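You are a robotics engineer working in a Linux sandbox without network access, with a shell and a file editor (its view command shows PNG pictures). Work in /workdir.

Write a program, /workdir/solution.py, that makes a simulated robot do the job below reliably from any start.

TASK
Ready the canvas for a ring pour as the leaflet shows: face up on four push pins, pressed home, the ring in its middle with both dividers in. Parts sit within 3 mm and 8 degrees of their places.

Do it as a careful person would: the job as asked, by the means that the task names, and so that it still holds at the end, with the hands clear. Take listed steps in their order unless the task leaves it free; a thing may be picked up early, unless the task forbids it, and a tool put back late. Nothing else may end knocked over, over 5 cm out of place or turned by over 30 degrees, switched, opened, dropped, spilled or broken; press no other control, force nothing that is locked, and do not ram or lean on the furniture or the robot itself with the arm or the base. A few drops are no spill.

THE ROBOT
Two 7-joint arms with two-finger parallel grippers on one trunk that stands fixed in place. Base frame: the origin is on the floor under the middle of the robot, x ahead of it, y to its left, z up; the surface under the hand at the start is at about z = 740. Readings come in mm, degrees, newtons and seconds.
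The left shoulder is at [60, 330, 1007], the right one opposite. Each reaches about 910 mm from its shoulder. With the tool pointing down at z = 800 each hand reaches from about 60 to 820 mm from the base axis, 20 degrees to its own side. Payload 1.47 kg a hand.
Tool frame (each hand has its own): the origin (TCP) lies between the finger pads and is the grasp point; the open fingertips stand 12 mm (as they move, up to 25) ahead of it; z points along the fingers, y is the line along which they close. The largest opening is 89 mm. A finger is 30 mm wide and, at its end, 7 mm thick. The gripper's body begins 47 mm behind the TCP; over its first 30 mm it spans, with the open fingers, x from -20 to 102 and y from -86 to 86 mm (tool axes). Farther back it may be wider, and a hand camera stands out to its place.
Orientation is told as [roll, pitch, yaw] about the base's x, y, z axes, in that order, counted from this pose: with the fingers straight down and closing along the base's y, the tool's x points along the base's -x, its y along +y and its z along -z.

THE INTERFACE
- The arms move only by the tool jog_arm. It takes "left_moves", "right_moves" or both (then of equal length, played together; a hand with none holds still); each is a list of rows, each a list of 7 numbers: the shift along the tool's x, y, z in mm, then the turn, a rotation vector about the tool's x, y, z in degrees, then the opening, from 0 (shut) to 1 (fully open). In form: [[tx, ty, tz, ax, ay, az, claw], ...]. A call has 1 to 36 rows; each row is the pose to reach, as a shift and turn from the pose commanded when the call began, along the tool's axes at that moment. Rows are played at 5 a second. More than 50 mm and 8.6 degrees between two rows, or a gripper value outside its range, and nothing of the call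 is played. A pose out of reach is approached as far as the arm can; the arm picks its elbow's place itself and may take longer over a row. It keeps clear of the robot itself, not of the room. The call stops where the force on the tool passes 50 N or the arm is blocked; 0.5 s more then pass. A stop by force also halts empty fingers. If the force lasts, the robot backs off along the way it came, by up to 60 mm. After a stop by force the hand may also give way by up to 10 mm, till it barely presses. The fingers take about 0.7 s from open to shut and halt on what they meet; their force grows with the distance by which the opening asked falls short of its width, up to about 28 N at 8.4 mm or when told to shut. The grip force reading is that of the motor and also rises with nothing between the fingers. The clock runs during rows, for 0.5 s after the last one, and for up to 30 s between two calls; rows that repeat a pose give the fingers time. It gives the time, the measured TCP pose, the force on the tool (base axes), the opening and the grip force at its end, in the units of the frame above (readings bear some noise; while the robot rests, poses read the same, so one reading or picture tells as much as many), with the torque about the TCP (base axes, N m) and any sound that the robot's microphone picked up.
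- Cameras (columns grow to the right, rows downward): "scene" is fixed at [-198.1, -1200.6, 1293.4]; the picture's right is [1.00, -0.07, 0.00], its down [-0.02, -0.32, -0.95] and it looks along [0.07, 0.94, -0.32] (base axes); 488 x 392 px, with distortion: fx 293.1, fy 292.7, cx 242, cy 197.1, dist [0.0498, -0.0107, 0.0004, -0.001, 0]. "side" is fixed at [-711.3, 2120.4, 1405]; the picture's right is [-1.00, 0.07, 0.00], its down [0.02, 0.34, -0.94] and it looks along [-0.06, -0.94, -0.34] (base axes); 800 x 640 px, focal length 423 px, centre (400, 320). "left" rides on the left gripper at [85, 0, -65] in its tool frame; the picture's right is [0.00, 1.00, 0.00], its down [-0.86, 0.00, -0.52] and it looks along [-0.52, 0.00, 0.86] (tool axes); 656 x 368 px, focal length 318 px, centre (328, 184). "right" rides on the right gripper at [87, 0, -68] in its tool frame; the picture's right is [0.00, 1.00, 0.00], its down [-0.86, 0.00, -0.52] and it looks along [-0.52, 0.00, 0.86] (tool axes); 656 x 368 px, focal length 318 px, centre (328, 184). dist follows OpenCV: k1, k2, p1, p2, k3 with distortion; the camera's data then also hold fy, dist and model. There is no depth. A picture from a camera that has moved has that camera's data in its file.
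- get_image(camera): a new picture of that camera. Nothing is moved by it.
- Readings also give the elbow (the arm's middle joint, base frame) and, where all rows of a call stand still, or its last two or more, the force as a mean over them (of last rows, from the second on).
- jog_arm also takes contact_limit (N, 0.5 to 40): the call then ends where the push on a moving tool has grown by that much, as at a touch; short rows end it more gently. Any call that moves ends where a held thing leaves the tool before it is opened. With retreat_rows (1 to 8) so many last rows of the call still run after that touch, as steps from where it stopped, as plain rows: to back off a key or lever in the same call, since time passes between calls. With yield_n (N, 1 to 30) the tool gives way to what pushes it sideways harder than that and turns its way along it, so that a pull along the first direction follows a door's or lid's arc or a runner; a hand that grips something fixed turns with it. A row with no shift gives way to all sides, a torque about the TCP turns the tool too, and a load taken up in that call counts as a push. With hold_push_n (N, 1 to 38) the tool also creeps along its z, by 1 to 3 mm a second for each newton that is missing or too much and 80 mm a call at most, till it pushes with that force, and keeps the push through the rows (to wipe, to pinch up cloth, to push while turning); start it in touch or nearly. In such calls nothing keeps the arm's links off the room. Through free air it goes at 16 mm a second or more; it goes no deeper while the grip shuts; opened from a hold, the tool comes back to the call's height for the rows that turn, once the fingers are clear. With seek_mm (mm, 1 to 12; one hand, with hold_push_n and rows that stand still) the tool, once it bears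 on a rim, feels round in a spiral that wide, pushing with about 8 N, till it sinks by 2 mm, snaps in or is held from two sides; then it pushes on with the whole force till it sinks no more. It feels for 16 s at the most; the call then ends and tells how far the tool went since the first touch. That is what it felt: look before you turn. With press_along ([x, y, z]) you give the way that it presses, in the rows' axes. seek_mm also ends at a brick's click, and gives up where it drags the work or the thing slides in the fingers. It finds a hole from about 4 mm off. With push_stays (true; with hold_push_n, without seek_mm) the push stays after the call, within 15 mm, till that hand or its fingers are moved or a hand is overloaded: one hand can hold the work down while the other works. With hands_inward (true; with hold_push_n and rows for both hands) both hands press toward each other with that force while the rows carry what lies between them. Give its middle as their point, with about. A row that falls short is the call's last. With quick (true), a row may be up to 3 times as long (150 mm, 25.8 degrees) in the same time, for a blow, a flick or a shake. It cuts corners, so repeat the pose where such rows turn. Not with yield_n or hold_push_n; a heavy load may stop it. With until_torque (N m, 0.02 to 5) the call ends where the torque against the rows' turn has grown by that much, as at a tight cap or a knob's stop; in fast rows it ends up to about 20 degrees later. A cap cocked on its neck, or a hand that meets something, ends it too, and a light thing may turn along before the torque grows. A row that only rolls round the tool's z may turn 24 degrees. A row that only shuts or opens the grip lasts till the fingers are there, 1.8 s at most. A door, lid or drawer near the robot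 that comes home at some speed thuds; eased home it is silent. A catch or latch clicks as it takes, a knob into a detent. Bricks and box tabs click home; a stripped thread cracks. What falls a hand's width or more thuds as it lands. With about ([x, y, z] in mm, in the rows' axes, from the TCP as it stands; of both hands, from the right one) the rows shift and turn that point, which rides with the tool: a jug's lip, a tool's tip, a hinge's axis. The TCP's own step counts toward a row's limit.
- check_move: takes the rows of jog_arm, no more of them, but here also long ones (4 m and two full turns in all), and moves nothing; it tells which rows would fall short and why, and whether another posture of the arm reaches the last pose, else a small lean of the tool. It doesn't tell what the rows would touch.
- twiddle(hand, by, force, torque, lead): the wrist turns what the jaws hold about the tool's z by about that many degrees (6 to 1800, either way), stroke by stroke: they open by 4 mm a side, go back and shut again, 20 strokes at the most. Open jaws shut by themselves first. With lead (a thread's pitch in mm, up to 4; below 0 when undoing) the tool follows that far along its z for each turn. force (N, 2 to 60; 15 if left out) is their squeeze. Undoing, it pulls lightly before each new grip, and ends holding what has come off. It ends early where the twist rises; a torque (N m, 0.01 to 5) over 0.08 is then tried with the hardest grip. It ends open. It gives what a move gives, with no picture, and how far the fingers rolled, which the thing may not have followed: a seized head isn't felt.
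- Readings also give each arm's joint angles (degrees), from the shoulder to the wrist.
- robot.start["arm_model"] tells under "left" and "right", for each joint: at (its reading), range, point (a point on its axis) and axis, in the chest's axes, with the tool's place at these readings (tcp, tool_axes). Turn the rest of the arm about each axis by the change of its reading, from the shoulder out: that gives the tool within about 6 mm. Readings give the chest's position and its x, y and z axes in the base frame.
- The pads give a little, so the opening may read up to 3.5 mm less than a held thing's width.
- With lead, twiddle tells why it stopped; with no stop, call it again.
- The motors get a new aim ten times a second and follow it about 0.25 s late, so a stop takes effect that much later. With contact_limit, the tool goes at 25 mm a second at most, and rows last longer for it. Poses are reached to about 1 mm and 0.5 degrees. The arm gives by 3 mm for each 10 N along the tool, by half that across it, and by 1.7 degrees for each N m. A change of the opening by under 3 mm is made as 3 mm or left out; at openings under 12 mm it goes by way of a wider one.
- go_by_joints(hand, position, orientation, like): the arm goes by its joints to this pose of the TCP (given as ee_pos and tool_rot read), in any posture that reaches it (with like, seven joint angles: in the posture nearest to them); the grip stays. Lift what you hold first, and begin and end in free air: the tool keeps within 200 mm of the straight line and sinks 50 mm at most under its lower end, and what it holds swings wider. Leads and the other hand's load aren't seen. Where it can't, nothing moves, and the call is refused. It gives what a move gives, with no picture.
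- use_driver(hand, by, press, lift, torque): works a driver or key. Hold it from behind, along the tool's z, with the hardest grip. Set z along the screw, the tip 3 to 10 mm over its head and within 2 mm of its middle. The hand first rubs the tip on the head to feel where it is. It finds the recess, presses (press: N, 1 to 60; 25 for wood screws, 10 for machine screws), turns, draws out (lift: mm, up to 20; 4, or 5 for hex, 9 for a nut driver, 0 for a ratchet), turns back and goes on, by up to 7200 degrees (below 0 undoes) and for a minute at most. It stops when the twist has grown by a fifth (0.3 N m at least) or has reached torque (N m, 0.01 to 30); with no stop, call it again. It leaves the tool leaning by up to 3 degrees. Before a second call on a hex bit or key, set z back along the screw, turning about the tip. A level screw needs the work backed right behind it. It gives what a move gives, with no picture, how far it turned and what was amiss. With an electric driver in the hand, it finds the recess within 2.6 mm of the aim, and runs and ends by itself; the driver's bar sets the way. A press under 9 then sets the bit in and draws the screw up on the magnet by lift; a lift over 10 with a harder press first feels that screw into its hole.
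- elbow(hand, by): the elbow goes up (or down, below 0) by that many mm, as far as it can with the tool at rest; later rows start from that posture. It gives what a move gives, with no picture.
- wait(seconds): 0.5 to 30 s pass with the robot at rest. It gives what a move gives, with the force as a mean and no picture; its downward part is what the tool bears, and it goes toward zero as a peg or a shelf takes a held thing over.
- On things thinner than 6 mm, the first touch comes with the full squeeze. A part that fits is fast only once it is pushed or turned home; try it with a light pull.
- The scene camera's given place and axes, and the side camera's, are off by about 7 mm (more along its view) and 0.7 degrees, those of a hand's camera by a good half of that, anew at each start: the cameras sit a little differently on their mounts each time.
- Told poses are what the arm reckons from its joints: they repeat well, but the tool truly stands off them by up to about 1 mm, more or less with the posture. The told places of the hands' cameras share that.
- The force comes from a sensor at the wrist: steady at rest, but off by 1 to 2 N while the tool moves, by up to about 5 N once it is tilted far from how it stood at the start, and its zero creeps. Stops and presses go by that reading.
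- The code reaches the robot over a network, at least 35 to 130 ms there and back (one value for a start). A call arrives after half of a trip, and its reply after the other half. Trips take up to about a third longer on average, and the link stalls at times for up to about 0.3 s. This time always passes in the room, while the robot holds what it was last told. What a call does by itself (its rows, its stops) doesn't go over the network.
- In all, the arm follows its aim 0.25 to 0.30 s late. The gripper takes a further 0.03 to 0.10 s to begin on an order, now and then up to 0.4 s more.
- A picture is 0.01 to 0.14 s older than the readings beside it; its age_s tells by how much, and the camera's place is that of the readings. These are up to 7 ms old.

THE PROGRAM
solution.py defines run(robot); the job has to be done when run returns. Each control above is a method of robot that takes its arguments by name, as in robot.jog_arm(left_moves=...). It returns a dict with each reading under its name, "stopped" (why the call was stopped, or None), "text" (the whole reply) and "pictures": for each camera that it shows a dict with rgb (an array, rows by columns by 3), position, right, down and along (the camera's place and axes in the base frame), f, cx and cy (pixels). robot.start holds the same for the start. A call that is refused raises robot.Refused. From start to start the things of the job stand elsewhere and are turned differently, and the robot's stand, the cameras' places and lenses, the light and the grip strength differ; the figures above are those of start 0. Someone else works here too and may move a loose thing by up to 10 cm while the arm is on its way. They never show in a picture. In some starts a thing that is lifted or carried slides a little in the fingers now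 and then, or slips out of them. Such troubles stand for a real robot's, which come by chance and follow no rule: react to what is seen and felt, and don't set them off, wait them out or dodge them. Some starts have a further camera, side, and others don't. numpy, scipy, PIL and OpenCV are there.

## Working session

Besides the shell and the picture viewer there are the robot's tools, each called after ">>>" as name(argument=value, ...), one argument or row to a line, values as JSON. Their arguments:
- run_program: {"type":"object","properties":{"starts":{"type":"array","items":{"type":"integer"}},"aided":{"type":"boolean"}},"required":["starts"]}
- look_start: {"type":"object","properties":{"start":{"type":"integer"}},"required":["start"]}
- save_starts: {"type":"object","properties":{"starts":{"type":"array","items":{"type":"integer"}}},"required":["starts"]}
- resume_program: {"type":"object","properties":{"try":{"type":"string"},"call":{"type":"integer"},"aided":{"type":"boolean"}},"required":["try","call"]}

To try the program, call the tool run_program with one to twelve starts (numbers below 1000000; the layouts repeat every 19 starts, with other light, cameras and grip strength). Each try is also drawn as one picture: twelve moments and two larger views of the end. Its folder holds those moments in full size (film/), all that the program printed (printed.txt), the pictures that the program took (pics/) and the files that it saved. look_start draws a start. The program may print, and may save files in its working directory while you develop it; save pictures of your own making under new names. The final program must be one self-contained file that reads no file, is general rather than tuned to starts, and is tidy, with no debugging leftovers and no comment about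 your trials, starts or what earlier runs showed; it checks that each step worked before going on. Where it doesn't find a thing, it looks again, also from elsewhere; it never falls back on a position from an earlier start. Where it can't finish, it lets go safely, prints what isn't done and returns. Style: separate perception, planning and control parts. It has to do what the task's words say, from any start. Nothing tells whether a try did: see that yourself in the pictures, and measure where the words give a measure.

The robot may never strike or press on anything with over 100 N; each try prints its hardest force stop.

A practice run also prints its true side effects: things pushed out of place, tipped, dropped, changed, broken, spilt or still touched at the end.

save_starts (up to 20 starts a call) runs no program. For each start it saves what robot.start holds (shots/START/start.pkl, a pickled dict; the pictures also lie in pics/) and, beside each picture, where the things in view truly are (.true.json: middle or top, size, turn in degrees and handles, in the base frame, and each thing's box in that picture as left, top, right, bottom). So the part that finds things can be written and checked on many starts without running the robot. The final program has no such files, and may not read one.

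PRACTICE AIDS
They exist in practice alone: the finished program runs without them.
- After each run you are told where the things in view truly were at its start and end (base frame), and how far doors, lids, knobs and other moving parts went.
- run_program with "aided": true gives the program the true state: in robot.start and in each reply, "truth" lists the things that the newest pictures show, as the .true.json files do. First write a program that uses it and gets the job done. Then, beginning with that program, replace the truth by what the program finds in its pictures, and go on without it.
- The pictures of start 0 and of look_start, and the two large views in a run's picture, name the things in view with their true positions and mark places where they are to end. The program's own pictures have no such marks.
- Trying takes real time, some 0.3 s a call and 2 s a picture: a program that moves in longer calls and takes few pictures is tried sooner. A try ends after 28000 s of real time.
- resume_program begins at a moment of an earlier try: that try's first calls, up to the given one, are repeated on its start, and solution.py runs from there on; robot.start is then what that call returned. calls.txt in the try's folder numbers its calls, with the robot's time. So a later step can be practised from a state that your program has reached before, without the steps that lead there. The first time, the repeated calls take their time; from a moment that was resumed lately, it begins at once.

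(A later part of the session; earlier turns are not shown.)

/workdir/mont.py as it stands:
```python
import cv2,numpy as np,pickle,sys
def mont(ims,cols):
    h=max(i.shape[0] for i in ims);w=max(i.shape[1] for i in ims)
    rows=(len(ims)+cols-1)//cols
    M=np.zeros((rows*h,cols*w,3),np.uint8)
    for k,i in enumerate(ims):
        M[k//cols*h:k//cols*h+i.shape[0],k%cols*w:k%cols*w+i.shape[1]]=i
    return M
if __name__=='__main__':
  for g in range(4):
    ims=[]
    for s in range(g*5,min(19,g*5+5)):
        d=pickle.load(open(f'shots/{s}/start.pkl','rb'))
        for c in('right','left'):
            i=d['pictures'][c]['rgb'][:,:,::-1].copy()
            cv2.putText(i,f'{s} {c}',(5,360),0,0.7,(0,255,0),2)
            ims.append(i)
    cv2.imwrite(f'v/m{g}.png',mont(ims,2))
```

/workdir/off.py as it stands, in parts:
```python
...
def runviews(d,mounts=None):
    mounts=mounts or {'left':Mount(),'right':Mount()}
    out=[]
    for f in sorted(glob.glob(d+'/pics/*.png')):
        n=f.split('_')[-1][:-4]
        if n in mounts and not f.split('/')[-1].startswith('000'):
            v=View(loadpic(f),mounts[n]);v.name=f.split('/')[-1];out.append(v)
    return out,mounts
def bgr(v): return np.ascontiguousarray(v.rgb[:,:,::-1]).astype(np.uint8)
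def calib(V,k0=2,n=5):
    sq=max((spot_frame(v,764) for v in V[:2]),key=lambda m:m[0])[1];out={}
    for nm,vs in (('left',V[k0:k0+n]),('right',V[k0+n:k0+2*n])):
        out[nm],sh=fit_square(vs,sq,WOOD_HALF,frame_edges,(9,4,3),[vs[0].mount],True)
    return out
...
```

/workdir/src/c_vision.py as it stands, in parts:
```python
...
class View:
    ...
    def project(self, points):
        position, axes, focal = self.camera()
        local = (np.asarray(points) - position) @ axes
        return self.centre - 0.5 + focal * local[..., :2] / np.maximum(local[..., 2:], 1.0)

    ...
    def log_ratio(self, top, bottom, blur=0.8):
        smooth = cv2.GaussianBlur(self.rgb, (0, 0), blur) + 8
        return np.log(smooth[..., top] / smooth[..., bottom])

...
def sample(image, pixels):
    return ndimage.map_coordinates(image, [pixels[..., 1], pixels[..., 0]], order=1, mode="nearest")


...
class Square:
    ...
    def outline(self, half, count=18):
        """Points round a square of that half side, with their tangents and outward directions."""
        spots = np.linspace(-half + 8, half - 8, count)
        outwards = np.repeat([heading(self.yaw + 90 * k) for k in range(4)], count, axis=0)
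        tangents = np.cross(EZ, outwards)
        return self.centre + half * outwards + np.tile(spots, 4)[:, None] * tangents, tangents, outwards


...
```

```bash
cd /workdir && cat src/c_vision.py src/d_parts.py
```

```text
# ======================================================================================
# Perception: cameras
# ======================================================================================

class Mount:
    """How a hand camera truly sits, as a correction to what the robot tells of it."""

    SPREAD = np.array([4.0, 4.0, 6.0, 0.6, 0.6, 0.6, 0.01])

    def __init__(self):
        self.error = np.zeros(7)    # shift, turn (degrees), relative focal length


class View:
    """A picture, with its camera's place and the pose of the tool that carried it."""

    def __init__(self, picture, mount, tool=None):
        rgb = np.asarray(picture["rgb"])
        self.focal, self.centre = float(picture["f"]), np.array([picture["cx"], picture["cy"]], float)
        if picture.get("dist") is not None:
            lens = np.array([[self.focal, 0, self.centre[0]], [0, picture.get("fy", self.focal), self.centre[1]], [0, 0, 1]])
            ideal = lens.copy()
            ideal[1, 1] = self.focal
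            rgb = cv2.undistort(rgb, lens, np.asarray(picture["dist"], float), None, ideal)
        self.rgb = rgb.astype(np.float32)
        self.told_position = np.array(picture["position"], float)
        self.told_axes = Rotation.from_matrix(
            np.column_stack([picture["right"], picture["down"], picture["along"]])).as_matrix()
        self.mount, self.tool, self.maps = mount, tool, {}

    def camera(self):
        error = self.mount.error
        axes = self.told_axes @ Rotation.from_rotvec(error[3:6], degrees=True).as_matrix()
        return self.told_position + self.told_axes @ error[:3], axes, self.focal * (1 + error[6])

    @property
    def position(self):
        return self.camera()[0]

    def project(self, points):
        position, axes, focal = self.camera()
        local = (np.asarray(points) - position) @ axes
        return self.centre - 0.5 + focal * local[..., :2] / np.maximum(local[..., 2:], 1.0)

    def rays(self, pixels):
        _, axes, focal = self.camera()
        flat = (np.asarray(pixels, float) - self.centre + 0.5) / focal
        rays = np.concatenate([flat, np.ones_like(flat[..., :1])], -1) @ axes.T
        return rays / np.linalg.norm(rays, axis=-1, keepdims=True)

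    def on_level(self, pixels, z):
        rays, position = self.rays(pixels), self.position
        return position + rays * (z - position[2]) / np.minimum(rays[..., 2:], -1e-3)

    def holds(self, pixels, border=3):
        height, width = self.rgb.shape[:2]
        return ((pixels[..., 0] > border) & (pixels[..., 0] < width - 1 - border)
                & (pixels[..., 1] > border) & (pixels[..., 1] < height - 1 - border))

    def plan(self, image, centre, reach, step, fill=0.0):
        """The image as a square map of the level through centre: rows along x, columns along y."""
        ticks = np.arange(-reach, reach + step / 2, step)
        grid = np.stack(np.meshgrid(ticks, ticks, [0.0], indexing="ij"), -1)[:, :, 0] + centre
        pixels = self.project(grid).astype(np.float32)
        return cv2.remap(image, pixels[..., 0], pixels[..., 1], cv2.INTER_LINEAR, borderValue=fill), grid

    def log_ratio(self, top, bottom, blur=0.8):
        smooth = cv2.GaussianBlur(self.rgb, (0, 0), blur) + 8
        return np.log(smooth[..., top] / smooth[..., bottom])

    def on_finger(self, pixels):
        """Whether pixels are as dark as the grippers' fingers."""
        return sample(self.grey, pixels) < 0.33 * np.median(self.grey)

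    @property
    def grey(self):
        return self.rgb.mean(axis=2)


def sample(image, pixels):
    return ndimage.map_coordinates(image, [pixels[..., 1], pixels[..., 0]], order=1, mode="nearest")


def find_edges(view, image, points, tangents, outwards, reach, least):
    """Where the image rises most steeply, going outwards across a model's edge.

    Gives the pixels, the edge's normals in the picture, and which of the points have such a rise.
    """
    pixels = view.project(points)
    along = view.project(points + 0.1 * tangents) - pixels
    along /= np.linalg.norm(along, axis=1, keepdims=True) + 1e-9
    normals = along[:, ::-1] * [1, -1]
    normals *= np.sign(np.sum(normals * (view.project(points + 0.1 * outwards) - pixels), 1))[:, None]
    steps = np.arange(-reach - 3, reach + 3.01, 0.25)
    spots = (pixels[:, None, None] + normals[:, None, None] * steps[:, None, None]
             + along[:, None, None] * np.arange(-1.5, 1.6, 1.0)[:, None])
    slope = 4 * ndimage.gaussian_filter1d(sample(image, spots).mean(2), 3.0, axis=1, order=1, mode="nearest")
    peak = 12 + np.argmax(slope[:, 12:-12], axis=1)
    before, top, after = (slope[np.arange(len(peak)), peak + k] for k in (-1, 0, 1))
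    offset = steps[peak] + 0.125 * np.clip((after - before) / np.maximum(2 * top - before - after, 1e-9), -1, 1)
    found = pixels + normals * offset[:, None]
    return found, normals, (top > least) & (top >= before) & (top >= after) & view.holds(found)


def edge_misfit(view, points, found, normals):
    return np.sum((view.project(points) - found) * normals, axis=1)


# ======================================================================================
# Perception: the canvas
# ======================================================================================

class Square:
    """A level square: the middle of its top face, and its turn."""

    def __init__(self, centre, yaw):
        self.centre, self.yaw = np.array(centre, float), float(yaw)

    @property
    def axes(self):
        return turn(EZ, self.yaw)

    def point(self, x, y, z=0.0):
        return self.centre + self.axes @ [x, y, z]

    def local(self, points):
        return (np.asarray(points) - self.centre) @ self.axes

    def outline(self, half, count=18):
        """Points round a square of that half side, with their tangents and outward directions."""
        spots = np.linspace(-half + 8, half - 8, count)
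        outwards = np.repeat([heading(self.yaw + 90 * k) for k in range(4)], count, axis=0)
        tangents = np.cross(EZ, outwards)
        return self.centre + half * outwards + np.tile(spots, 4)[:, None] * tangents, tangents, outwards


def match_square(view, image, z, zones, step=3.0):
    """The best match of a square pattern on a level. zones: (from, to, value) by distance from its middle."""
    middle = view.on_level(view.centre, z)
    plan, grid = view.plan(image, middle, 450, step, fill=float(np.median(image)))
    size = int(max(zone[1] for zone in zones) * 1.42 / step)
    ticks = np.arange(-size, size + 1) * step
    x, y = np.meshgrid(ticks, ticks, indexing="ij")
    best = (-1.0, None)
    for yaw in range(-45, 45, 3):
        c, s, _ = heading(yaw)
        distance = np.maximum(abs(x * c + y * s), abs(y * c - x * s))
        pattern, mask = np.zeros(x.shape, np.float32), np.zeros(x.shape, np.float32)
        for near, far, value in zones:
            zone = (distance >= near) & (distance < far)
            pattern[zone], mask[zone] = value, 1
        pattern = (pattern - pattern[mask > 0].mean()) * mask
        total, squares = (cv2.matchTemplate(p, mask, cv2.TM_CCORR) for p in (plan, plan * plan))
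        spread = np.maximum(squares - total * total / mask.sum(), 0) + mask.sum() * 0.03 ** 2
        score = cv2.matchTemplate(plan, pattern, cv2.TM_CCORR) / np.sqrt(spread * np.sum(pattern ** 2))
        i, j = np.unravel_index(np.argmax(score), score.shape)
        if score[i, j] > best[0]:
            best = (float(score[i, j]), Square(grid[i + size, j + size], yaw))
    return best


def spot_frame(view, z):
    """The face-down canvas, roughly: a wooden square between white cloth. Gives (score, square)."""
    return match_square(view, view.log_ratio(0, 2), z, [(0, 62, 0.0), (76, WOOD_HALF - 2, 1.0), (WOOD_HALF + 2, 108, -0.1)])


def frame_edges(view, square, reach):
    """Where the wood of the frame meets the cloth that is folded over it."""
    points, tangents, outwards = square.outline(WOOD_HALF)
    found, normals, good = find_edges(view, np.log(view.rgb[..., 2] + 8), points, tangents, outwards, reach, 0.05)
    warmth, grey = view.log_ratio(0, 2), view.grey
    inner, outer = (view.project(points + d * outwards) - view.project(points) + found for d in (-4.0, 4.0))
    good &= (sample(warmth, inner) - sample(warmth, outer) > 0.15) & (sample(grey, inner) > 0.4 * sample(grey, outer))
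    return found, normals, good


def fit_square(views, square, half, edges_of, reaches=(7, 3), mounts=(), free_height=False):
    """Fits a square, and the given mounts with it, to its edges in the views.

    Gives the square and the share of its outline that was seen where it should be.
    """
    for reach in reaches:
        edges = [edges_of(view, square, reach) for view in views]
        begin = square

        def misfit(x):
            for k, mount in enumerate(mounts):
                mount.error = x[4 + 7 * k:11 + 7 * k].copy()
            points = Square(begin.centre + x[:3], begin.yaw + x[3]).outline(half)[0]
            parts = [edge_misfit(view, points, found, normals)[good] for view, (found, normals, good) in zip(views, edges)]
            parts += [mount.error / Mount.SPREAD for mount in mounts]
            return np.concatenate(parts + [x[:4] * [0.01, 0.01, 0.01 if free_height else 30.0, 0.01]])

        guess = np.concatenate([np.zeros(4)] + [mount.error for mount in mounts])
        scale = np.concatenate([np.ones(4)] + [Mount.SPREAD for _ in mounts])
        x = least_squares(misfit, guess, loss="soft_l1", f_scale=0.7, x_scale=scale).x
        errors = misfit(x)[:sum(edge[2].sum() for edge in edges)]
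        square = Square(begin.centre + x[:3], begin.yaw + x[3])
    return square, np.sum(np.abs(errors) < 1.2) / sum(len(edge[2]) for edge in edges)


# ======================================================================================
# Perception: push pins
# ======================================================================================

class Pin:
    """A push pin: the middle of its wide flange, and the way that its needle points."""

    def __init__(self, flange, axis):
        self.flange, self.axis = np.array(flange, float), unit(axis)
        self.support = 0.0

    @classmethod
    def lying(cls, middle, yaw, floor):
        axis = heading(yaw) + EZ * np.tan(np.radians(4.6))
        return cls(at_height(middle + 9.3 * heading(yaw), floor + PIN_PROFILE[-1, 1]), axis)

    def along(self, distance):
        return self.flange + distance * self.axis

    @property
    def middle(self):
        return self.along(PIN_PROFILE[[0, -1], 0].mean())

    @property
    def tip(self):
        return self.along(PIN_TIP)

    @property
    def axes(self):
        return frame(self.axis, EX if abs(self.axis[2]) > 0.7 else EZ)

    def carried(self, old, new):
        """The pin after the pose that it is fixed in has gone from old to new."""
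        spin = new[1] @ old[1].T
        return Pin(new[0] + spin @ (self.flange - old[0]), spin @ self.axis)

    def rims(self, count=40):
        angles = np.linspace(0, 2 * np.pi, count, endpoint=False)
        spokes = np.column_stack([np.cos(angles), np.sin(angles), 0 * angles]) @ self.axes.T
        return np.array([self.along(h) + r * spokes for h, r in PIN_PROFILE]), spokes

    def outline(self, eye):
        """Points of the body's outline as seen from eye, with tangents and outward directions."""
        rims, spokes = self.rims()
        points, tangents, cores = [], [], []
        for k, core in ((0, 0), (1, 0), (4, 4), (5, 4)):
            points.append(rims[k])
            tangents.append(np.cross(self.axis, spokes))
            cores.append(np.tile(self.along(PIN_PROFILE[core:core + 2, 0].mean()), (len(spokes), 1)))
        beside = unit(np.cross(self.axis, self.flange - eye))
        for k, count in ((0, 2), (2, 7), (4, 2)):
            for h in np.linspace(PIN_PROFILE[k, 0], PIN_PROFILE[k + 1, 0], count + 2)[1:-1]:
                points.append(self.along(h) + PIN_PROFILE[k, 1] * np.array([beside, -beside]))
                tangents.append([self.axis] * 2)
                cores.append([self.along(h)] * 2)
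        points, tangents, cores = (np.concatenate(part) for part in (points, tangents, cores))
        rays = (points - eye) / np.linalg.norm(points - eye, axis=1, keepdims=True)
        outwards = np.cross(rays, tangents)
        strength = np.linalg.norm(outwards, axis=1)
        outwards *= (np.sign(np.sum(outwards * (points - cores), 1)) / (strength + 1e-9))[:, None]
        probes = (points + 0.15 * outwards - self.flange)[:, None] + rays[:, None] * np.arange(-28, 28, 0.4)[:, None]
        heights = probes @ self.axis
        radii = np.sqrt(np.maximum(np.sum(probes ** 2, -1) - heights ** 2, 0))
        free = ~np.any(radii < np.interp(heights, *PIN_PROFILE.T, left=-1, right=-1), axis=1) & (strength > 0.4)
        return points[free], tangents[free], outwards[free]

    def shadow(self, view, shape, origin=(0, 0)):
        """The pixels that the body covers."""
        rims = np.round((view.project(self.rims(20)[0]) - origin) * 8).astype(np.int32)
        mask = np.zeros(shape, np.uint8)
        for near, far in zip(rims, rims[1:]):
            cv2.fillConvexPoly(mask, cv2.convexHull(np.concatenate([near, far])), 1, shift=3)
        return mask


def redness(view):
    """About 1 on a push pin and 0 elsewhere."""
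    if "red" not in view.maps:
        strong = np.clip((view.log_ratio(0, 1, 0.6) - 0.55) / 0.4, 0, 1)
        view.maps["red"] = strong * (view.log_ratio(2, 1, 1.2) < 0.16) * (view.rgb[..., 0] > 35)
    return view.maps["red"]


def pin_edges(view, pin, reach):
    points, tangents, outwards = pin.outline(view.position)
    red = redness(view)
    found, normals, good = find_edges(view, -red, points, tangents, outwards, reach, 0.12)
    steps = np.arange(-2.5, 2.51, 0.25)
    colours = np.stack([sample(view.rgb[..., c], found[:, None] + normals[:, None] * steps[:, None]) for c in range(3)], -1)
    change = colours[:, -1] - colours[:, 0]
    share = np.sum((colours - colours[:, :1]) * change[:, None], -1) / (np.sum(change ** 2, -1)[:, None] + 1e-6)
    found = found + normals * (2.625 - 0.25 * np.clip(share, 0, 1).sum(1))[:, None]
    good &= ~view.on_finger(found + 2.5 * normals)
    return points, found, normals, good


def fit_pin(views, pin, reaches=(5, 3, 2, 2), floor=None, trust=0.02):
    """Fits a pin to its outline in the views; floor is the level that it lies on, if known."""
    first = pin
    for reach in reaches:
        edges = [pin_edges(view, pin, reach) for view in views]
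        begin = pin

        def moved(x):
            spin = Rotation.from_rotvec(begin.axes[:, :2] @ x[3:5], degrees=True).as_matrix()
            return Pin(begin.flange + x[:3], spin @ begin.axis), spin

        def misfit(x):
            trial, spin = moved(x)
            parts = [(edge_misfit(view, (points - begin.flange) @ spin.T + trial.flange, found, normals) + x[5])[good]
                     for view, (points, found, normals, good) in zip(views, edges)]
            parts += [trust * (trial.flange - first.flange), trust * 30 * (trial.axis - first.axis), [2 * x[5]]]
            if floor is not None:
                parts += [[1.5 * (trial.flange[2] - floor - PIN_PROFILE[-1, 1]), 4 * (trial.axis[2] - 0.08)]]
            return np.concatenate(parts)

        x = least_squares(misfit, np.zeros(6), loss="cauchy", f_scale=0.7, max_nfev=15).x
        pin = moved(x)[0]
        errors = misfit(x)[:sum(edge[3].sum() for edge in edges)]
    pin.support = np.sum(np.exp(-(errors / 0.8) ** 2)) / max(1, sum(len(edge[3]) for edge in edges))
    pin.seen = int(np.sum(np.abs(errors) < 0.8))
    pin.x5 = x[5]
    return pin


def match_pin(view, pin, reach, red=None):
    """Slides a pin across the view by up to reach pixels, onto the red. Gives (score, pin)."""
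    red = redness(view) if red is None else red
    spot = view.project(pin.middle)
    size = int(18 * view.focal / np.linalg.norm(pin.middle - view.position) * 1.5) + 4
    corner = np.round(spot).astype(int) - size
    body = pin.shadow(view, (2 * size + 1,) * 2, corner).astype(np.float32)
    halo = cv2.dilate(body, np.ones((2 * (size // 10) + 3,) * 2)) - body
    pad = size + reach
    window = cv2.warpAffine(red.astype(np.float32), np.float32([[1, 0, reach - corner[0]], [0, 1, reach - corner[1]]]),
                            (2 * pad + 1,) * 2)
    score = cv2.matchTemplate(window, (body - 0.7 * halo) / body.sum(), cv2.TM_CCORR)
    i, j = np.unravel_index(np.argmax(score), score.shape)
    ray = view.rays(spot + [j - reach, i - reach])
    middle = view.position + ray * np.linalg.norm(pin.middle - view.position)
    return float(score[i, j]), Pin(pin.flange + middle - pin.middle, pin.axis)


def spot_pins(view, floor):
    """The middles of the pins that lie on a level, roughly."""
    red, spots = redness(view).copy(), []
    while len(spots) < 8:
        depth = cv2.distanceTransform((red > 0.5).astype(np.uint8), cv2.DIST_L2, 3)
        pixel = np.array(np.unravel_index(np.argmax(depth), depth.shape)[::-1], float)
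        middle = view.on_level(pixel, floor + 9)
        scale = view.focal / np.linalg.norm(middle - view.position)
        if depth.max() < max(3.3 * scale, 1.5):
            break
        score, pin = max((match_pin(view, Pin.lying(middle, yaw, floor), int(12 * scale) + 1, red)
                          for yaw in range(0, 360, 30)), key=lambda match: match[0])
        red[cv2.dilate(pin.shadow(view, red.shape), np.ones((3, 3))) > 0] = 0
        cv2.circle(red, tuple(int(v) for v in pixel), 2, 0, -1)
        if score > 0.55:
            spots.append(view.on_level(view.project(pin.middle), floor + 9))
    return spots


def measure_lying_pin(views, middle, floor):
    """The pose of the pin that lies at about that place."""
    view = views[0]
    reach = int(6 * view.focal / np.linalg.norm(middle - view.position)) + 1
    matches = sorted((match_pin(view, Pin.lying(middle, yaw, floor), reach) for yaw in range(0, 360, 15)),
                     key=lambda match: -match[0])
    best = matches[0][1]
    other_way = next(pin for _, pin in matches if pin.axis @ best.axis < -0.7)
    return max((fit_pin(views, pin, floor=floor) for pin in (best, other_way)), key=lambda pin: pin.support)
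```

```bash
cd /workdir && cat src/e_kin.py src/g_arm.py src/z_trace.py e3.py off.py
```

```text
class Kinematics:
    """The joint model of one arm, for choosing motions that stay within the joints' ranges."""

    def __init__(self, start, name):
        model = start["arm_model"][name]
        chest, axes = np.array(start["chest position"]), np.array(start["chest axes"])
        self.zero = np.array(model["at"], float)
        self.limits = np.array(model["range"], float)
        self.points = chest + np.array(model["point"]) @ axes
        self.axes = np.array([unit(a) for a in np.array(model["axis"]) @ axes])
        self.tcp = chest + np.array(model["tcp"]) @ axes
        self.tool = Rotation.from_matrix((np.array(model["tool_axes"]) @ axes).T).as_matrix()

    def forward(self, joints):
        steps = Rotation.from_rotvec(self.axes * np.radians(joints - self.zero)[:, None]).as_matrix()
        rot, shift, points, axes = np.eye(3), np.zeros(3), [], []
        for step, point, axis in zip(steps, self.points, self.axes):
            points.append(rot @ point + shift)
            axes.append(rot @ axis)
            shift = shift + rot @ (point - step @ point)
            rot = rot @ step
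        return rot @ self.tcp + shift, rot @ self.tool, np.array(points), np.array(axes)

    def solve(self, position, axes, joints):
        """Joint angles near the given ones for a pose, and whether they reach it."""
        joints = np.array(joints, float)
        for _ in range(25):
            tcp, tool, points, joint_axes = self.forward(joints)
            error = np.r_[(position - tcp) / 300, np.radians(rotvec(axes @ tool.T))]
            if np.linalg.norm(error) < 1e-3:
                return joints, True
            jacobian = np.r_[np.cross(joint_axes, tcp - points).T / 300, joint_axes.T]
            step = jacobian.T @ np.linalg.solve(jacobian @ jacobian.T + 1e-4 * np.eye(6), error)
            joints += np.degrees(step * min(1.0, 0.3 / np.abs(step).max()))
        return joints, False

    def margin(self, joints):
        return min((joints - self.limits[:, 0]).min(), (self.limits[:, 1] - joints).min())

    def follow(self, poses, joints):
        """The joints at the end of a path, and their least distance from a limit on the way."""
        least = np.inf
        for position, axes in poses:
            joints, reached = self.solve(position, axes, joints)
            least = min(least, self.margin(joints) if reached else -360.0)
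        return joints, least

    def natural(self, position, axes):
        """The elbow-up posture for a pose, or None where there is none."""
        shoulder = self.points[0]
        swing = bearing(position - shoulder) * self.axes[0][2]
        seed = np.array([swing, 5.0, 0.0, 120.0, 0.0, 55.0, 0.0])
        begin = self.forward(seed)[:2]
        joints, least = self.follow(path_between(begin, (position, axes), 8), seed)
        joints[6] = wrap(joints[6])
        return joints if least > -360 else None


def path_between(begin, end, count, laps=0, ease=False):
    """Poses from begin to end: straight, the tool's z swung the short way, with extra laps about it."""
    (p0, r0), (p1, r1) = begin, end
    swing, twist = swing_and_twist(r0, r1)
    shares = np.arange(1, count + 1) / count
    if ease:
        shares = shares - 0.6 * np.sin(2 * np.pi * shares) / (2 * np.pi)
    return [(p0 + (p1 - p0) * s,
             Rotation.from_rotvec(swing * s, degrees=True).as_matrix() @ r0 @ turn(EZ, (twist + 360 * laps) * s))
            for s in shares]


def swing_and_twist(r0, r1):
    normal = np.cross(r0[:, 2], r1[:, 2])
    size = np.linalg.norm(normal)
    swing = normal / max(size, 1e-9) * np.degrees(np.arctan2(size, r0[:, 2] @ r1[:, 2]))
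    rest = (Rotation.from_rotvec(swing, degrees=True).as_matrix() @ r0).T @ r1
    return swing, np.degrees(np.arctan2(rest[1, 0], rest[0, 0]))


# ======================================================================================
# Control
# ======================================================================================

class Arm:
    """One arm: moves to poses given in the base frame, and keeps its latest readings."""

    MAX_ROWS = 36

    def __init__(self, robot, name):
        self.robot, self.name = robot, name
        self.side = 1.0 if name == "left" else -1.0
        self.kinematics = Kinematics(robot.start, name)
        self.reply = robot.start
        self.opening = min(self.width, FULL_OPENING)
        self.resync()

    def reading(self, key):
        return np.array(self.reply[f"{self.name}_{key}"], float)

    @property
    def position(self):
        return self.reading("ee_pos")

    @property
    def axes(self):
        roll, pitch, yaw = self.reading("tool_rot")
        return tool_axes(yaw, pitch, roll)

    @property
    def joints(self):
        return self.reading("joint angles")

    @property
    def force(self):
        return self.reading("ft_force")

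    @property
    def width(self):
        return float(self.reading("grip_width"))

    def resync(self):
        self.aim = (self.position, self.axes)

    def play(self, poses, **options):
        """Runs through poses, one a row; a third entry of a pose is its opening. Tells if it was stopped."""
        while poses:
            origin, axes = self.aim
            rows = []
            for pose in poses[:self.MAX_ROWS]:
                spin = rotvec(axes.T @ pose[1])
                if np.linalg.norm(spin) > 170:
                    break
                if len(pose) > 2:
                    self.opening = pose[2]
                claw = float(np.clip(self.opening / FULL_OPENING, 0, 1))
                rows.append([float(v) for v in (*(axes.T @ (pose[0] - origin)), *spin, claw)])
            self.reply = self.robot.jog_arm(**{f"{self.name}_moves": rows}, **options)
            trace(self, rows, options)
            if self.reply["stopped"]:
                self.resync()
                return True
            self.aim, poses = tuple(poses[len(rows) - 1][:2]), poses[len(rows):]
        return False

    def route(self, position, axes, speed, spin):
        """The rows to a pose, turning the wrist the way round that its range allows."""
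        goal = (np.asarray(position, float), axes)
        swing, twist = swing_and_twist(self.aim[1], axes)
        laps = 0
        if np.linalg.norm(swing) + abs(twist) > 5:
            ends = {n: self.kinematics.follow(path_between(self.aim, goal, 12, n), self.joints)[0][6]
                    for n in (0, -int(np.sign(twist)))}
            laps = min(ends, key=lambda n: abs(ends[n]))
        angle = np.hypot(np.linalg.norm(swing), twist + 360 * laps)
        seconds = max(np.linalg.norm(goal[0] - self.aim[0]) / speed, angle / spin)
        return path_between(self.aim, goal, max(1, int(np.ceil(seconds * 5))), laps, ease=True)

    def move(self, position, axes=None, opening=None, speed=145.0, spin=25.0, **options):
        """A move that is meant to be free; speed in mm/s, spin in degrees/s."""
        if opening is not None:
            self.opening = opening
        axes = self.aim[1] if axes is None else axes
        stopped = self.play(self.route(position, axes, speed, spin), **options)
        if np.linalg.norm(self.position - self.aim[0]) > 6 or np.linalg.norm(rotvec(self.axes.T @ self.aim[1])) > 3:
            self.resync()
            return False
        return not stopped

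    def settle(self, position, axes=None, **options):
        """Moves to a pose in free air and takes out what error the arm leaves."""
        axes = self.aim[1] if axes is None else axes
        arrived = self.move(position, axes, **options)
        for _ in range(2):
            self.play([self.aim] * 2)
            self.resync()
            if np.linalg.norm(self.position - position) < 0.3 and np.linalg.norm(rotvec(self.axes.T @ axes)) < 0.25:
                break
            self.move(position, axes)
        return arrived

    def shift(self, by, **options):
        return self.move(self.aim[0] + by, **options)

    def touch(self, by, limit, speed=10.0):
        """Goes along a shift until the push has grown by limit. Tells whether it touched."""
        count = max(1, int(np.ceil(np.linalg.norm(by) / speed * 5)))
        return self.play(path_between(self.aim, (self.aim[0] + by, self.aim[1]), count), contact_limit=limit)

    def grip(self, opening, rows=4):
        self.opening = opening
        self.play([self.aim] * rows)
        return self.width

    def rest(self, seconds=0.5):
        """Waits, and gives the mean force on the tool."""
        self.reply = self.robot.wait(seconds=seconds)
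        return self.force

    def unwind(self, position, axes):
        """Goes to a pose in the elbow-up posture, whatever posture the arm has now."""
        like = self.kinematics.natural(position, axes)
        rpy = Rotation.from_matrix(axes @ TOOL_DOWN).as_euler("xyz", degrees=True)
        try:
            self.reply = self.robot.go_by_joints(hand=self.name, position=[float(v) for v in position],
                                                 orientation=[float(v) for v in rpy], like=[float(v) for v in like])
            trace(self, [], {"unwind": np.round(like)})
            self.resync()
        except self.robot.Refused as why:
            print("refused", why)
            self.move(position, axes)

    def picture(self):
        return self.robot.get_image(camera=self.name)["pictures"][self.name]


import pickle
def trace(arm, rows, options):
    r = arm.reply
    extra = [l for l in r['text'].split('\n') if not l.startswith(('left', 'right', 'chest', 'time_s'))]
    print(f"  [{r['time_s']:.1f}] {arm.name[0]} n{len(rows)} {options or ''} at", r[arm.name + '_ee_pos'], r[arm.name + '_tool_rot'], 'F', r[arm.name + '_ft_force'], 'T', r[arm.name + '_wrist_torque'],
          'w', r[arm.name + '_grip_width'], r[arm.name + '_grasp_force'], 'q', [int(v) for v in r[arm.name + '_joint angles']], ' | '.join(extra))
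FULL_OPENING=89.0
CAM=np.array([86.,0,-66.5]); LOOK=np.array([-0.517,0,0.856])
def cam_pose(target,dist,axes):
    return np.array(target)-axes@(CAM+LOOK*dist),axes
def run(robot):
    L,R=Arm(robot,'left'),Arm(robot,'right')
    th={t['name']:t for t in robot.start['truth']}
    C=np.array(th['primed canvas']['centre'])+[0,0,9]
    for a in (L,R):
        a.move(at_height(a.position,1100))
    home={a:cam_pose([450,a.side*200,750],430,tool_axes(180,31)) for a in (L,R)}
    for a in (L,R): a.unwind(*home[a])
    for a in (L,R): a.picture()
    for a,o in ((L,R),(R,L)):
        o.move([330,o.side*380,1080])
        for yaw,pitch,roll,d in [(180,31,0,270),(90,0,0,290),(0,10,0,290),(270,10,0,290),(180,20,25,270)]:
            yaw=yaw*a.side
            if yaw==0:yaw=a.side*25
            a.settle(*cam_pose(C,d,tool_axes(yaw,pitch,roll*a.side)));a.picture()
        a.move(*home[a])
    R.move([330,-380,1080])
    seen=[]
    for t in robot.start['truth']:
        if t['name']=='push pin':
            for yaw in (90,180):
                L.move(*cam_pose(t['centre'],165,tool_axes(yaw,10)));L.picture()
    L.move([330,380,1080])
    for yaw in (-90,-180):
        R.move(*cam_pose(np.array(th['pouring ring']['centre'])+[0,0,23],165,tool_axes(yaw,31)));R.picture()
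    D=(np.array(th['pink divider']['centre'])+th['teal divider']['centre'])/2+[0,0,20]
    for yaw,p in ((-180,25),(-90,0),(-270,0)):
        R.move(*cam_pose(D,200,tool_axes(yaw,p)));R.picture()
import json,glob,os,sys,time
for f in ['a_head','a_const','b_geom','c_vision','d_parts','e_kin','f_plan']:
    if os.path.exists(f'/workdir/src/{f}.py'): exec(compile(open(f'/workdir/src/{f}.py').read(),f,'exec'))
from mont import mont
np.set_printoptions(suppress=True,linewidth=200,precision=2)
def loadpic(f):
    c=json.load(open(f.replace('.png','.json')));c['rgb']=cv2.imread(f)[:,:,::-1].copy();return c
def runviews(d,mounts=None):
    mounts=mounts or {'left':Mount(),'right':Mount()}
    out=[]
    for f in sorted(glob.glob(d+'/pics/*.png')):
        n=f.split('_')[-1][:-4]
        if n in mounts and not f.split('/')[-1].startswith('000'):
            v=View(loadpic(f),mounts[n]);v.name=f.split('/')[-1];out.append(v)
    return out,mounts
def bgr(v): return np.ascontiguousarray(v.rgb[:,:,::-1]).astype(np.uint8)
def calib(V,k0=2,n=5):
    sq=max((spot_frame(v,764) for v in V[:2]),key=lambda m:m[0])[1];out={}
    for nm,vs in (('left',V[k0:k0+n]),('right',V[k0+n:k0+2*n])):
        out[nm],sh=fit_square(vs,sq,WOOD_HALF,frame_edges,(9,4,3),[vs[0].mount],True)
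    return out
def drawpin(v,pin,sc=5,size=45):
    c=np.round(v.project(pin.middle)).astype(int)-size
    im=cv2.warpAffine(bgr(v),np.float32([[sc,0,-sc*c[0]],[0,sc,-sc*c[1]]]),(2*size*sc,2*size*sc),flags=cv2.INTER_CUBIC)
    pts,f,n,g=pin_edges(v,pin,2)
    for p in v.project(pts): cv2.circle(im,tuple(np.round((p-c)*sc).astype(int)),1,(0,255,0),-1)
    for p in f[g]: cv2.circle(im,tuple(np.round((p-c)*sc).astype(int)),1,(255,255,0),-1)
    cv2.circle(im,tuple(np.round((v.project(pin.tip)-c)*sc).astype(int)),3,(0,255,255),1)
    return im
```

```bash
cd /workdir && cat mk.sh mp.py crop.py tab.py; ls runs runs/005_start0 shots/0 shots/0/pics; cat shots/0/pics/000_left.true.json | head -120
```

```text
#!/bin/bash
cat lib0.py $1 > solution.py
import sys,cv2,glob
from mont import mont
# usage: mp.py out cols scale rot files...
out,cols,sc,rot=sys.argv[1],int(sys.argv[2]),float(sys.argv[3]),int(sys.argv[4])
ims=[]
for f in sys.argv[5:]:
    i=cv2.imread(f)
    if rot:i=i[::-1,::-1]
    i=cv2.resize(i,None,fx=sc,fy=sc,interpolation=cv2.INTER_CUBIC)
    cv2.putText(i,f.split('/')[-1],(5,18),0,0.6,(0,255,0),1)
    ims.append(i)
cv2.imwrite(out,mont(ims,cols))
import sys,cv2,numpy as np
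from mont import mont
# crop.py out cols  file,x0,y0,x1,y1,scale[,gamma] ...
ims=[]
for a in sys.argv[3:]:
    t=a.split(',');i=cv2.imread(t[0]);x0,y0,x1,y1=map(int,t[1:5]);s=float(t[5])
    i=i[y0:y1,x0:x1]
    if len(t)>6:i=(255*(i/255.)**float(t[6])).astype(np.uint8)
    ims.append(cv2.resize(i,None,fx=s,fy=s,interpolation=cv2.INTER_CUBIC))
cv2.imwrite(sys.argv[1],mont(ims,int(sys.argv[2])))
import json,glob,pickle
for s in range(19):
    th={}
    print('--- start',s)
    seen=set()
    for f in sorted(glob.glob(f'shots/{s}/pics/*.true.json')):
        for t in json.load(open(f))['things']:
            k=(t['name'],tuple(t['centre']))
            if k in seen: continue
            seen.add(k)
            print('  ',t['name'],t['centre'],t['size'],t['yaw'],t['tilt'],t['foot_top_z'],{a:b for a,b in t.items() if a not in('name','centre','size','yaw','tilt','foot_top_z','box')} or '')
    d=pickle.load(open(f'shots/{s}/start.pkl','rb'))
    print('  L',d['left_ee_pos'],d['left_tool_rot'],'R',d['right_ee_pos'],d['right_tool_rot'],list(d['pictures']), d['pictures']['left']['f'], d['pictures']['right']['f'], d['pictures']['left']['rgb'].shape, 'dist' in d['pictures']['left'], d['chest position'])
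runs:
002_start0
003_start0
004_start0
005_start0
005_start1
005_start11
005_start14

runs/005_start0:
calls.txt
film
film.png
pics
printed.txt
solution.py

shots/0:
pics
start.pkl

shots/0/pics:
000_left.json
000_left.png
000_left.true.json
000_right.json
000_right.png
000_right.true.json
000_scene.json
000_scene.png
000_scene.true.json
000_side.json
000_side.png
000_side.true.json
{"time_s": 0.0, "things": [{"name": "primed canvas", "centre": [422.0, -10.0, 755.0], "size": [203.0, 203.0, 18.0], "yaw": -90.0, "tilt": 0, "foot_top_z": [746.0, 764.0], "box": [41, 0, 260, 157]}, {"name": "pouring ring", "centre": [287.0, -213.0, 769.0], "size": [58.0, 58.0, 46.0], "yaw": 61.0, "tilt": 0, "foot_top_z": [746.0, 792.0]}, {"name": "pink divider", "centre": [463.0, -200.0, 776.0], "size": [51.0, 2.0, 60.0], "yaw": 0.0, "tilt": 0, "foot_top_z": [746.0, 806.0], "box": [0, 91, 28, 144]}, {"name": "teal divider", "centre": [463.0, -270.0, 776.0], "size": [51.0, 2.0, 60.0], "yaw": 0.0, "tilt": 0, "foot_top_z": [746.0, 806.0]}, {"name": "push pin", "centre": [330.0, 211.0, 755.0], "size": [19.0, 19.0, 32.0], "yaw": -171.0, "tilt": 94, "foot_top_z": [743.0, 767.0]}, {"name": "push pin", "centre": [494.0, 264.0, 755.0], "size": [19.0, 19.0, 32.0], "yaw": 45.0, "tilt": 94, "foot_top_z": [743.0, 767.0], "box": [376, 123, 402, 142]}, {"name": "push pin", "centre": [484.0, 211.0, 755.0], "size": [19.0, 19.0, 32.0], "yaw": -32.0, "tilt": 94, "foot_top_z": [743.0, 767.0], "box": [339, 117, 360, 139]}, {"name": "push pin", "centre": [390.0, 345.0, 755.0], "size": [19.0, 19.0, 32.0], "yaw": 27.0, "tilt": 94, "foot_top_z": [743.0, 767.0], "box": [454, 39, 486, 58]}, {"name": "canvas work board", "centre": [400.0, -10.0, 751.0], "size": [760.0, 335.0, 22.0], "yaw": -90.0, "tilt": 0, "foot_top_z":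 [740.0, 762.0], "box": [0, 0, 498, 179]}, {"name": "leaflet", "centre": [697.0, 4.0, 873.0], "size": [420.0, 193.0, 265.0], "yaw": -96.0, "tilt": 0, "foot_top_z": [740.0, 1005.0], "box": [0, 185, 352, 368]}]}
```

View /workdir/start0/pics/000_left.png

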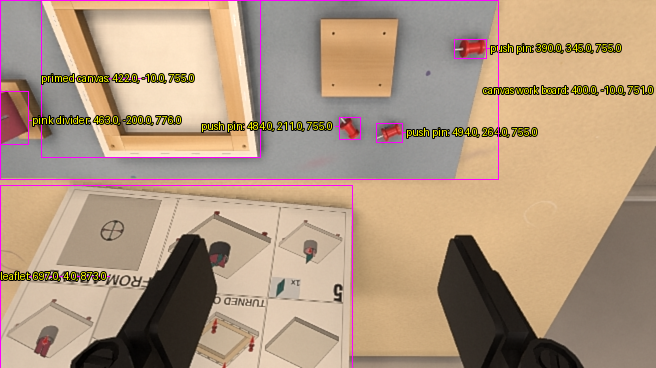

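View /workdir/start0/pics/000_side.png

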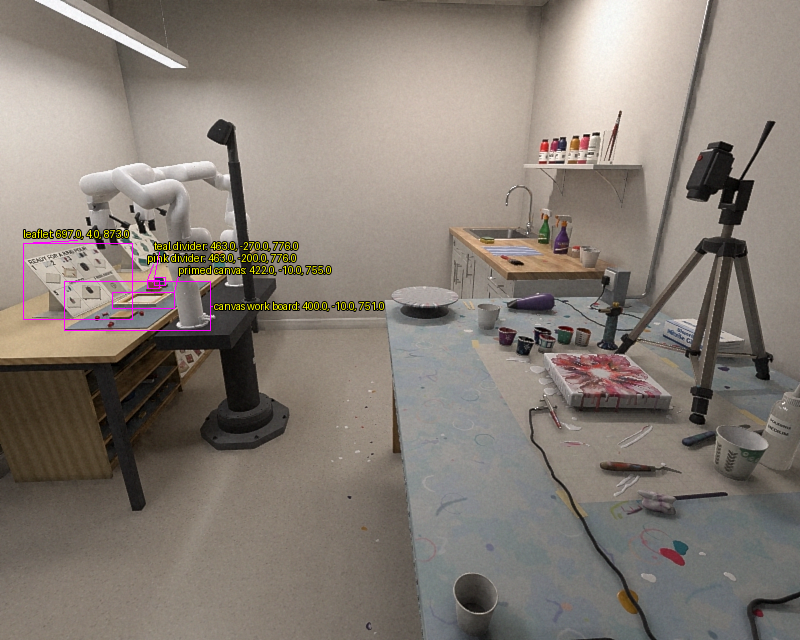

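```bash
cd /workdir && cat t3.py | head -40; python - <<'E'
import re
s=open('src/c_vision.py').read()
s=s.replace("""        self.error = np.zeros(7)    # shift, turn (degrees), relative focal length
""","""        self.error = np.zeros(7)    # shift, turn (degrees), relative focal length
        self.gains = np.ones(3, np.float32)    # white balance
""")
s=s.replace("smooth = cv2.GaussianBlur(self.rgb, (0, 0), blur) + 8","smooth = cv2.GaussianBlur(self.rgb, (0, 0), blur) * self.mount.gains + 8")
s+='''def white_balance(views, square):
    """The gains that make the cloth inside the frame white."""
    points = np.concatenate([square.outline(half)[0] for half in (20, 35, 50)]) - [0, 0, 16]
    colours = np.concatenate([np.column_stack([sample(view.rgb[..., c], view.project(points)) for c in range(3)])
                              for view in views])
    white = np.median(colours / colours.mean(axis=1, keepdims=True), axis=0)
    return (1 / white).astype(np.float32)


'''
open('src/c_vision.py','w').write(s)
s=open('off.py').read()
s=s.replace("[vs[0].mount],True)\n","[vs[0].mount],True);vs[0].mount.gains=white_balance(vs,out[nm])\n")
open('off.py','w').write(s)
E
cat > t4.py <<'E'
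from off import *
ims=[]
for s in (0,1,11,14):
    V,M=runviews(f'runs/005_start{s}');sq=calib(V)
    print(s,M['left'].gains,M['right'].gains)
    for v in (V[0],V[12],V[15]):
        a=v.log_ratio(0,1,0.6);b=v.log_ratio(2,1,0.6)
        ims+= [bgr(v),np.dstack([np.clip(b*3,0,1),np.clip((a-.25)/.15,0,1)*.5,np.clip((a-.3)/.7,0,1)]).__mul__(255).astype(np.uint8)]
cv2.imwrite('v/a.png',mont(ims[:12],2));cv2.imwrite('v/b.png',mont(ims[12:],2))
E
python t4.py
```

```text
exec(open('off.py').read())
import pickle
def lr(c): c=np.array(c,float)+8; return np.stack([np.log(c[...,0]/c[...,1]),np.log(c[...,2]/c[...,1])],-1)
for s in range(19):
    d=pickle.load(open(f'shots/{s}/start.pkl','rb'))
    for n in ('left','right'):
        v=View(d['pictures'][n],Mount());th=json.load(open(f'shots/{s}/pics/000_{n}.true.json'))['things']
        sc,sq=spot_frame(v,764)
        if sc<0.7: continue
        def col(P):
            px=v.project(P);px=px[v.holds(px)];return np.median(np.stack([sample(v.rgb[...,c],px) for c in range(3)],-1),0)
        W=col(Square(sq.centre-[0,0,17],sq.yaw).outline(30)[0]);wood=col(sq.outline(83)[0]);board=col(sq.outline(128)[0]-[0,0,18])
        o=f'{s:2d}{n[0]} W{W.astype(int)} wood{lr(wood)-lr(W)} brd{lr(board)-lr(W)} {board.mean()/W.mean():.2f}'
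        for nm,key in (('push pin',lambda x:x[:,0]),('pink divider',lambda x:x[:,0]+x[:,1]),('teal divider',lambda x:-x[:,0])):
            for t in th:
                if t['name']==nm and 'box' in t and t['box'][0]>0 and t['box'][1]>0 and t['box'][2]<655:
                    x0,y0,x1,y1=t['box'];x=lr(v.rgb[y0:y1,x0:x1].reshape(-1,3))-lr(W);k=key(x);x=x[k>np.percentile(k,80)]
                    o+=f' {nm[:4]}{np.median(x,0)}';break
        print(o)
0 [0.9  0.99 1.14] [0.9  1.   1.13]
1 [0.98 0.97 1.06] [0.92 0.99 1.11]
11 [0.94 0.98 1.1 ] [0.92 0.99 1.11]
14 [0.99 1.   1.02] [1.01 0.99 1.  ]
```

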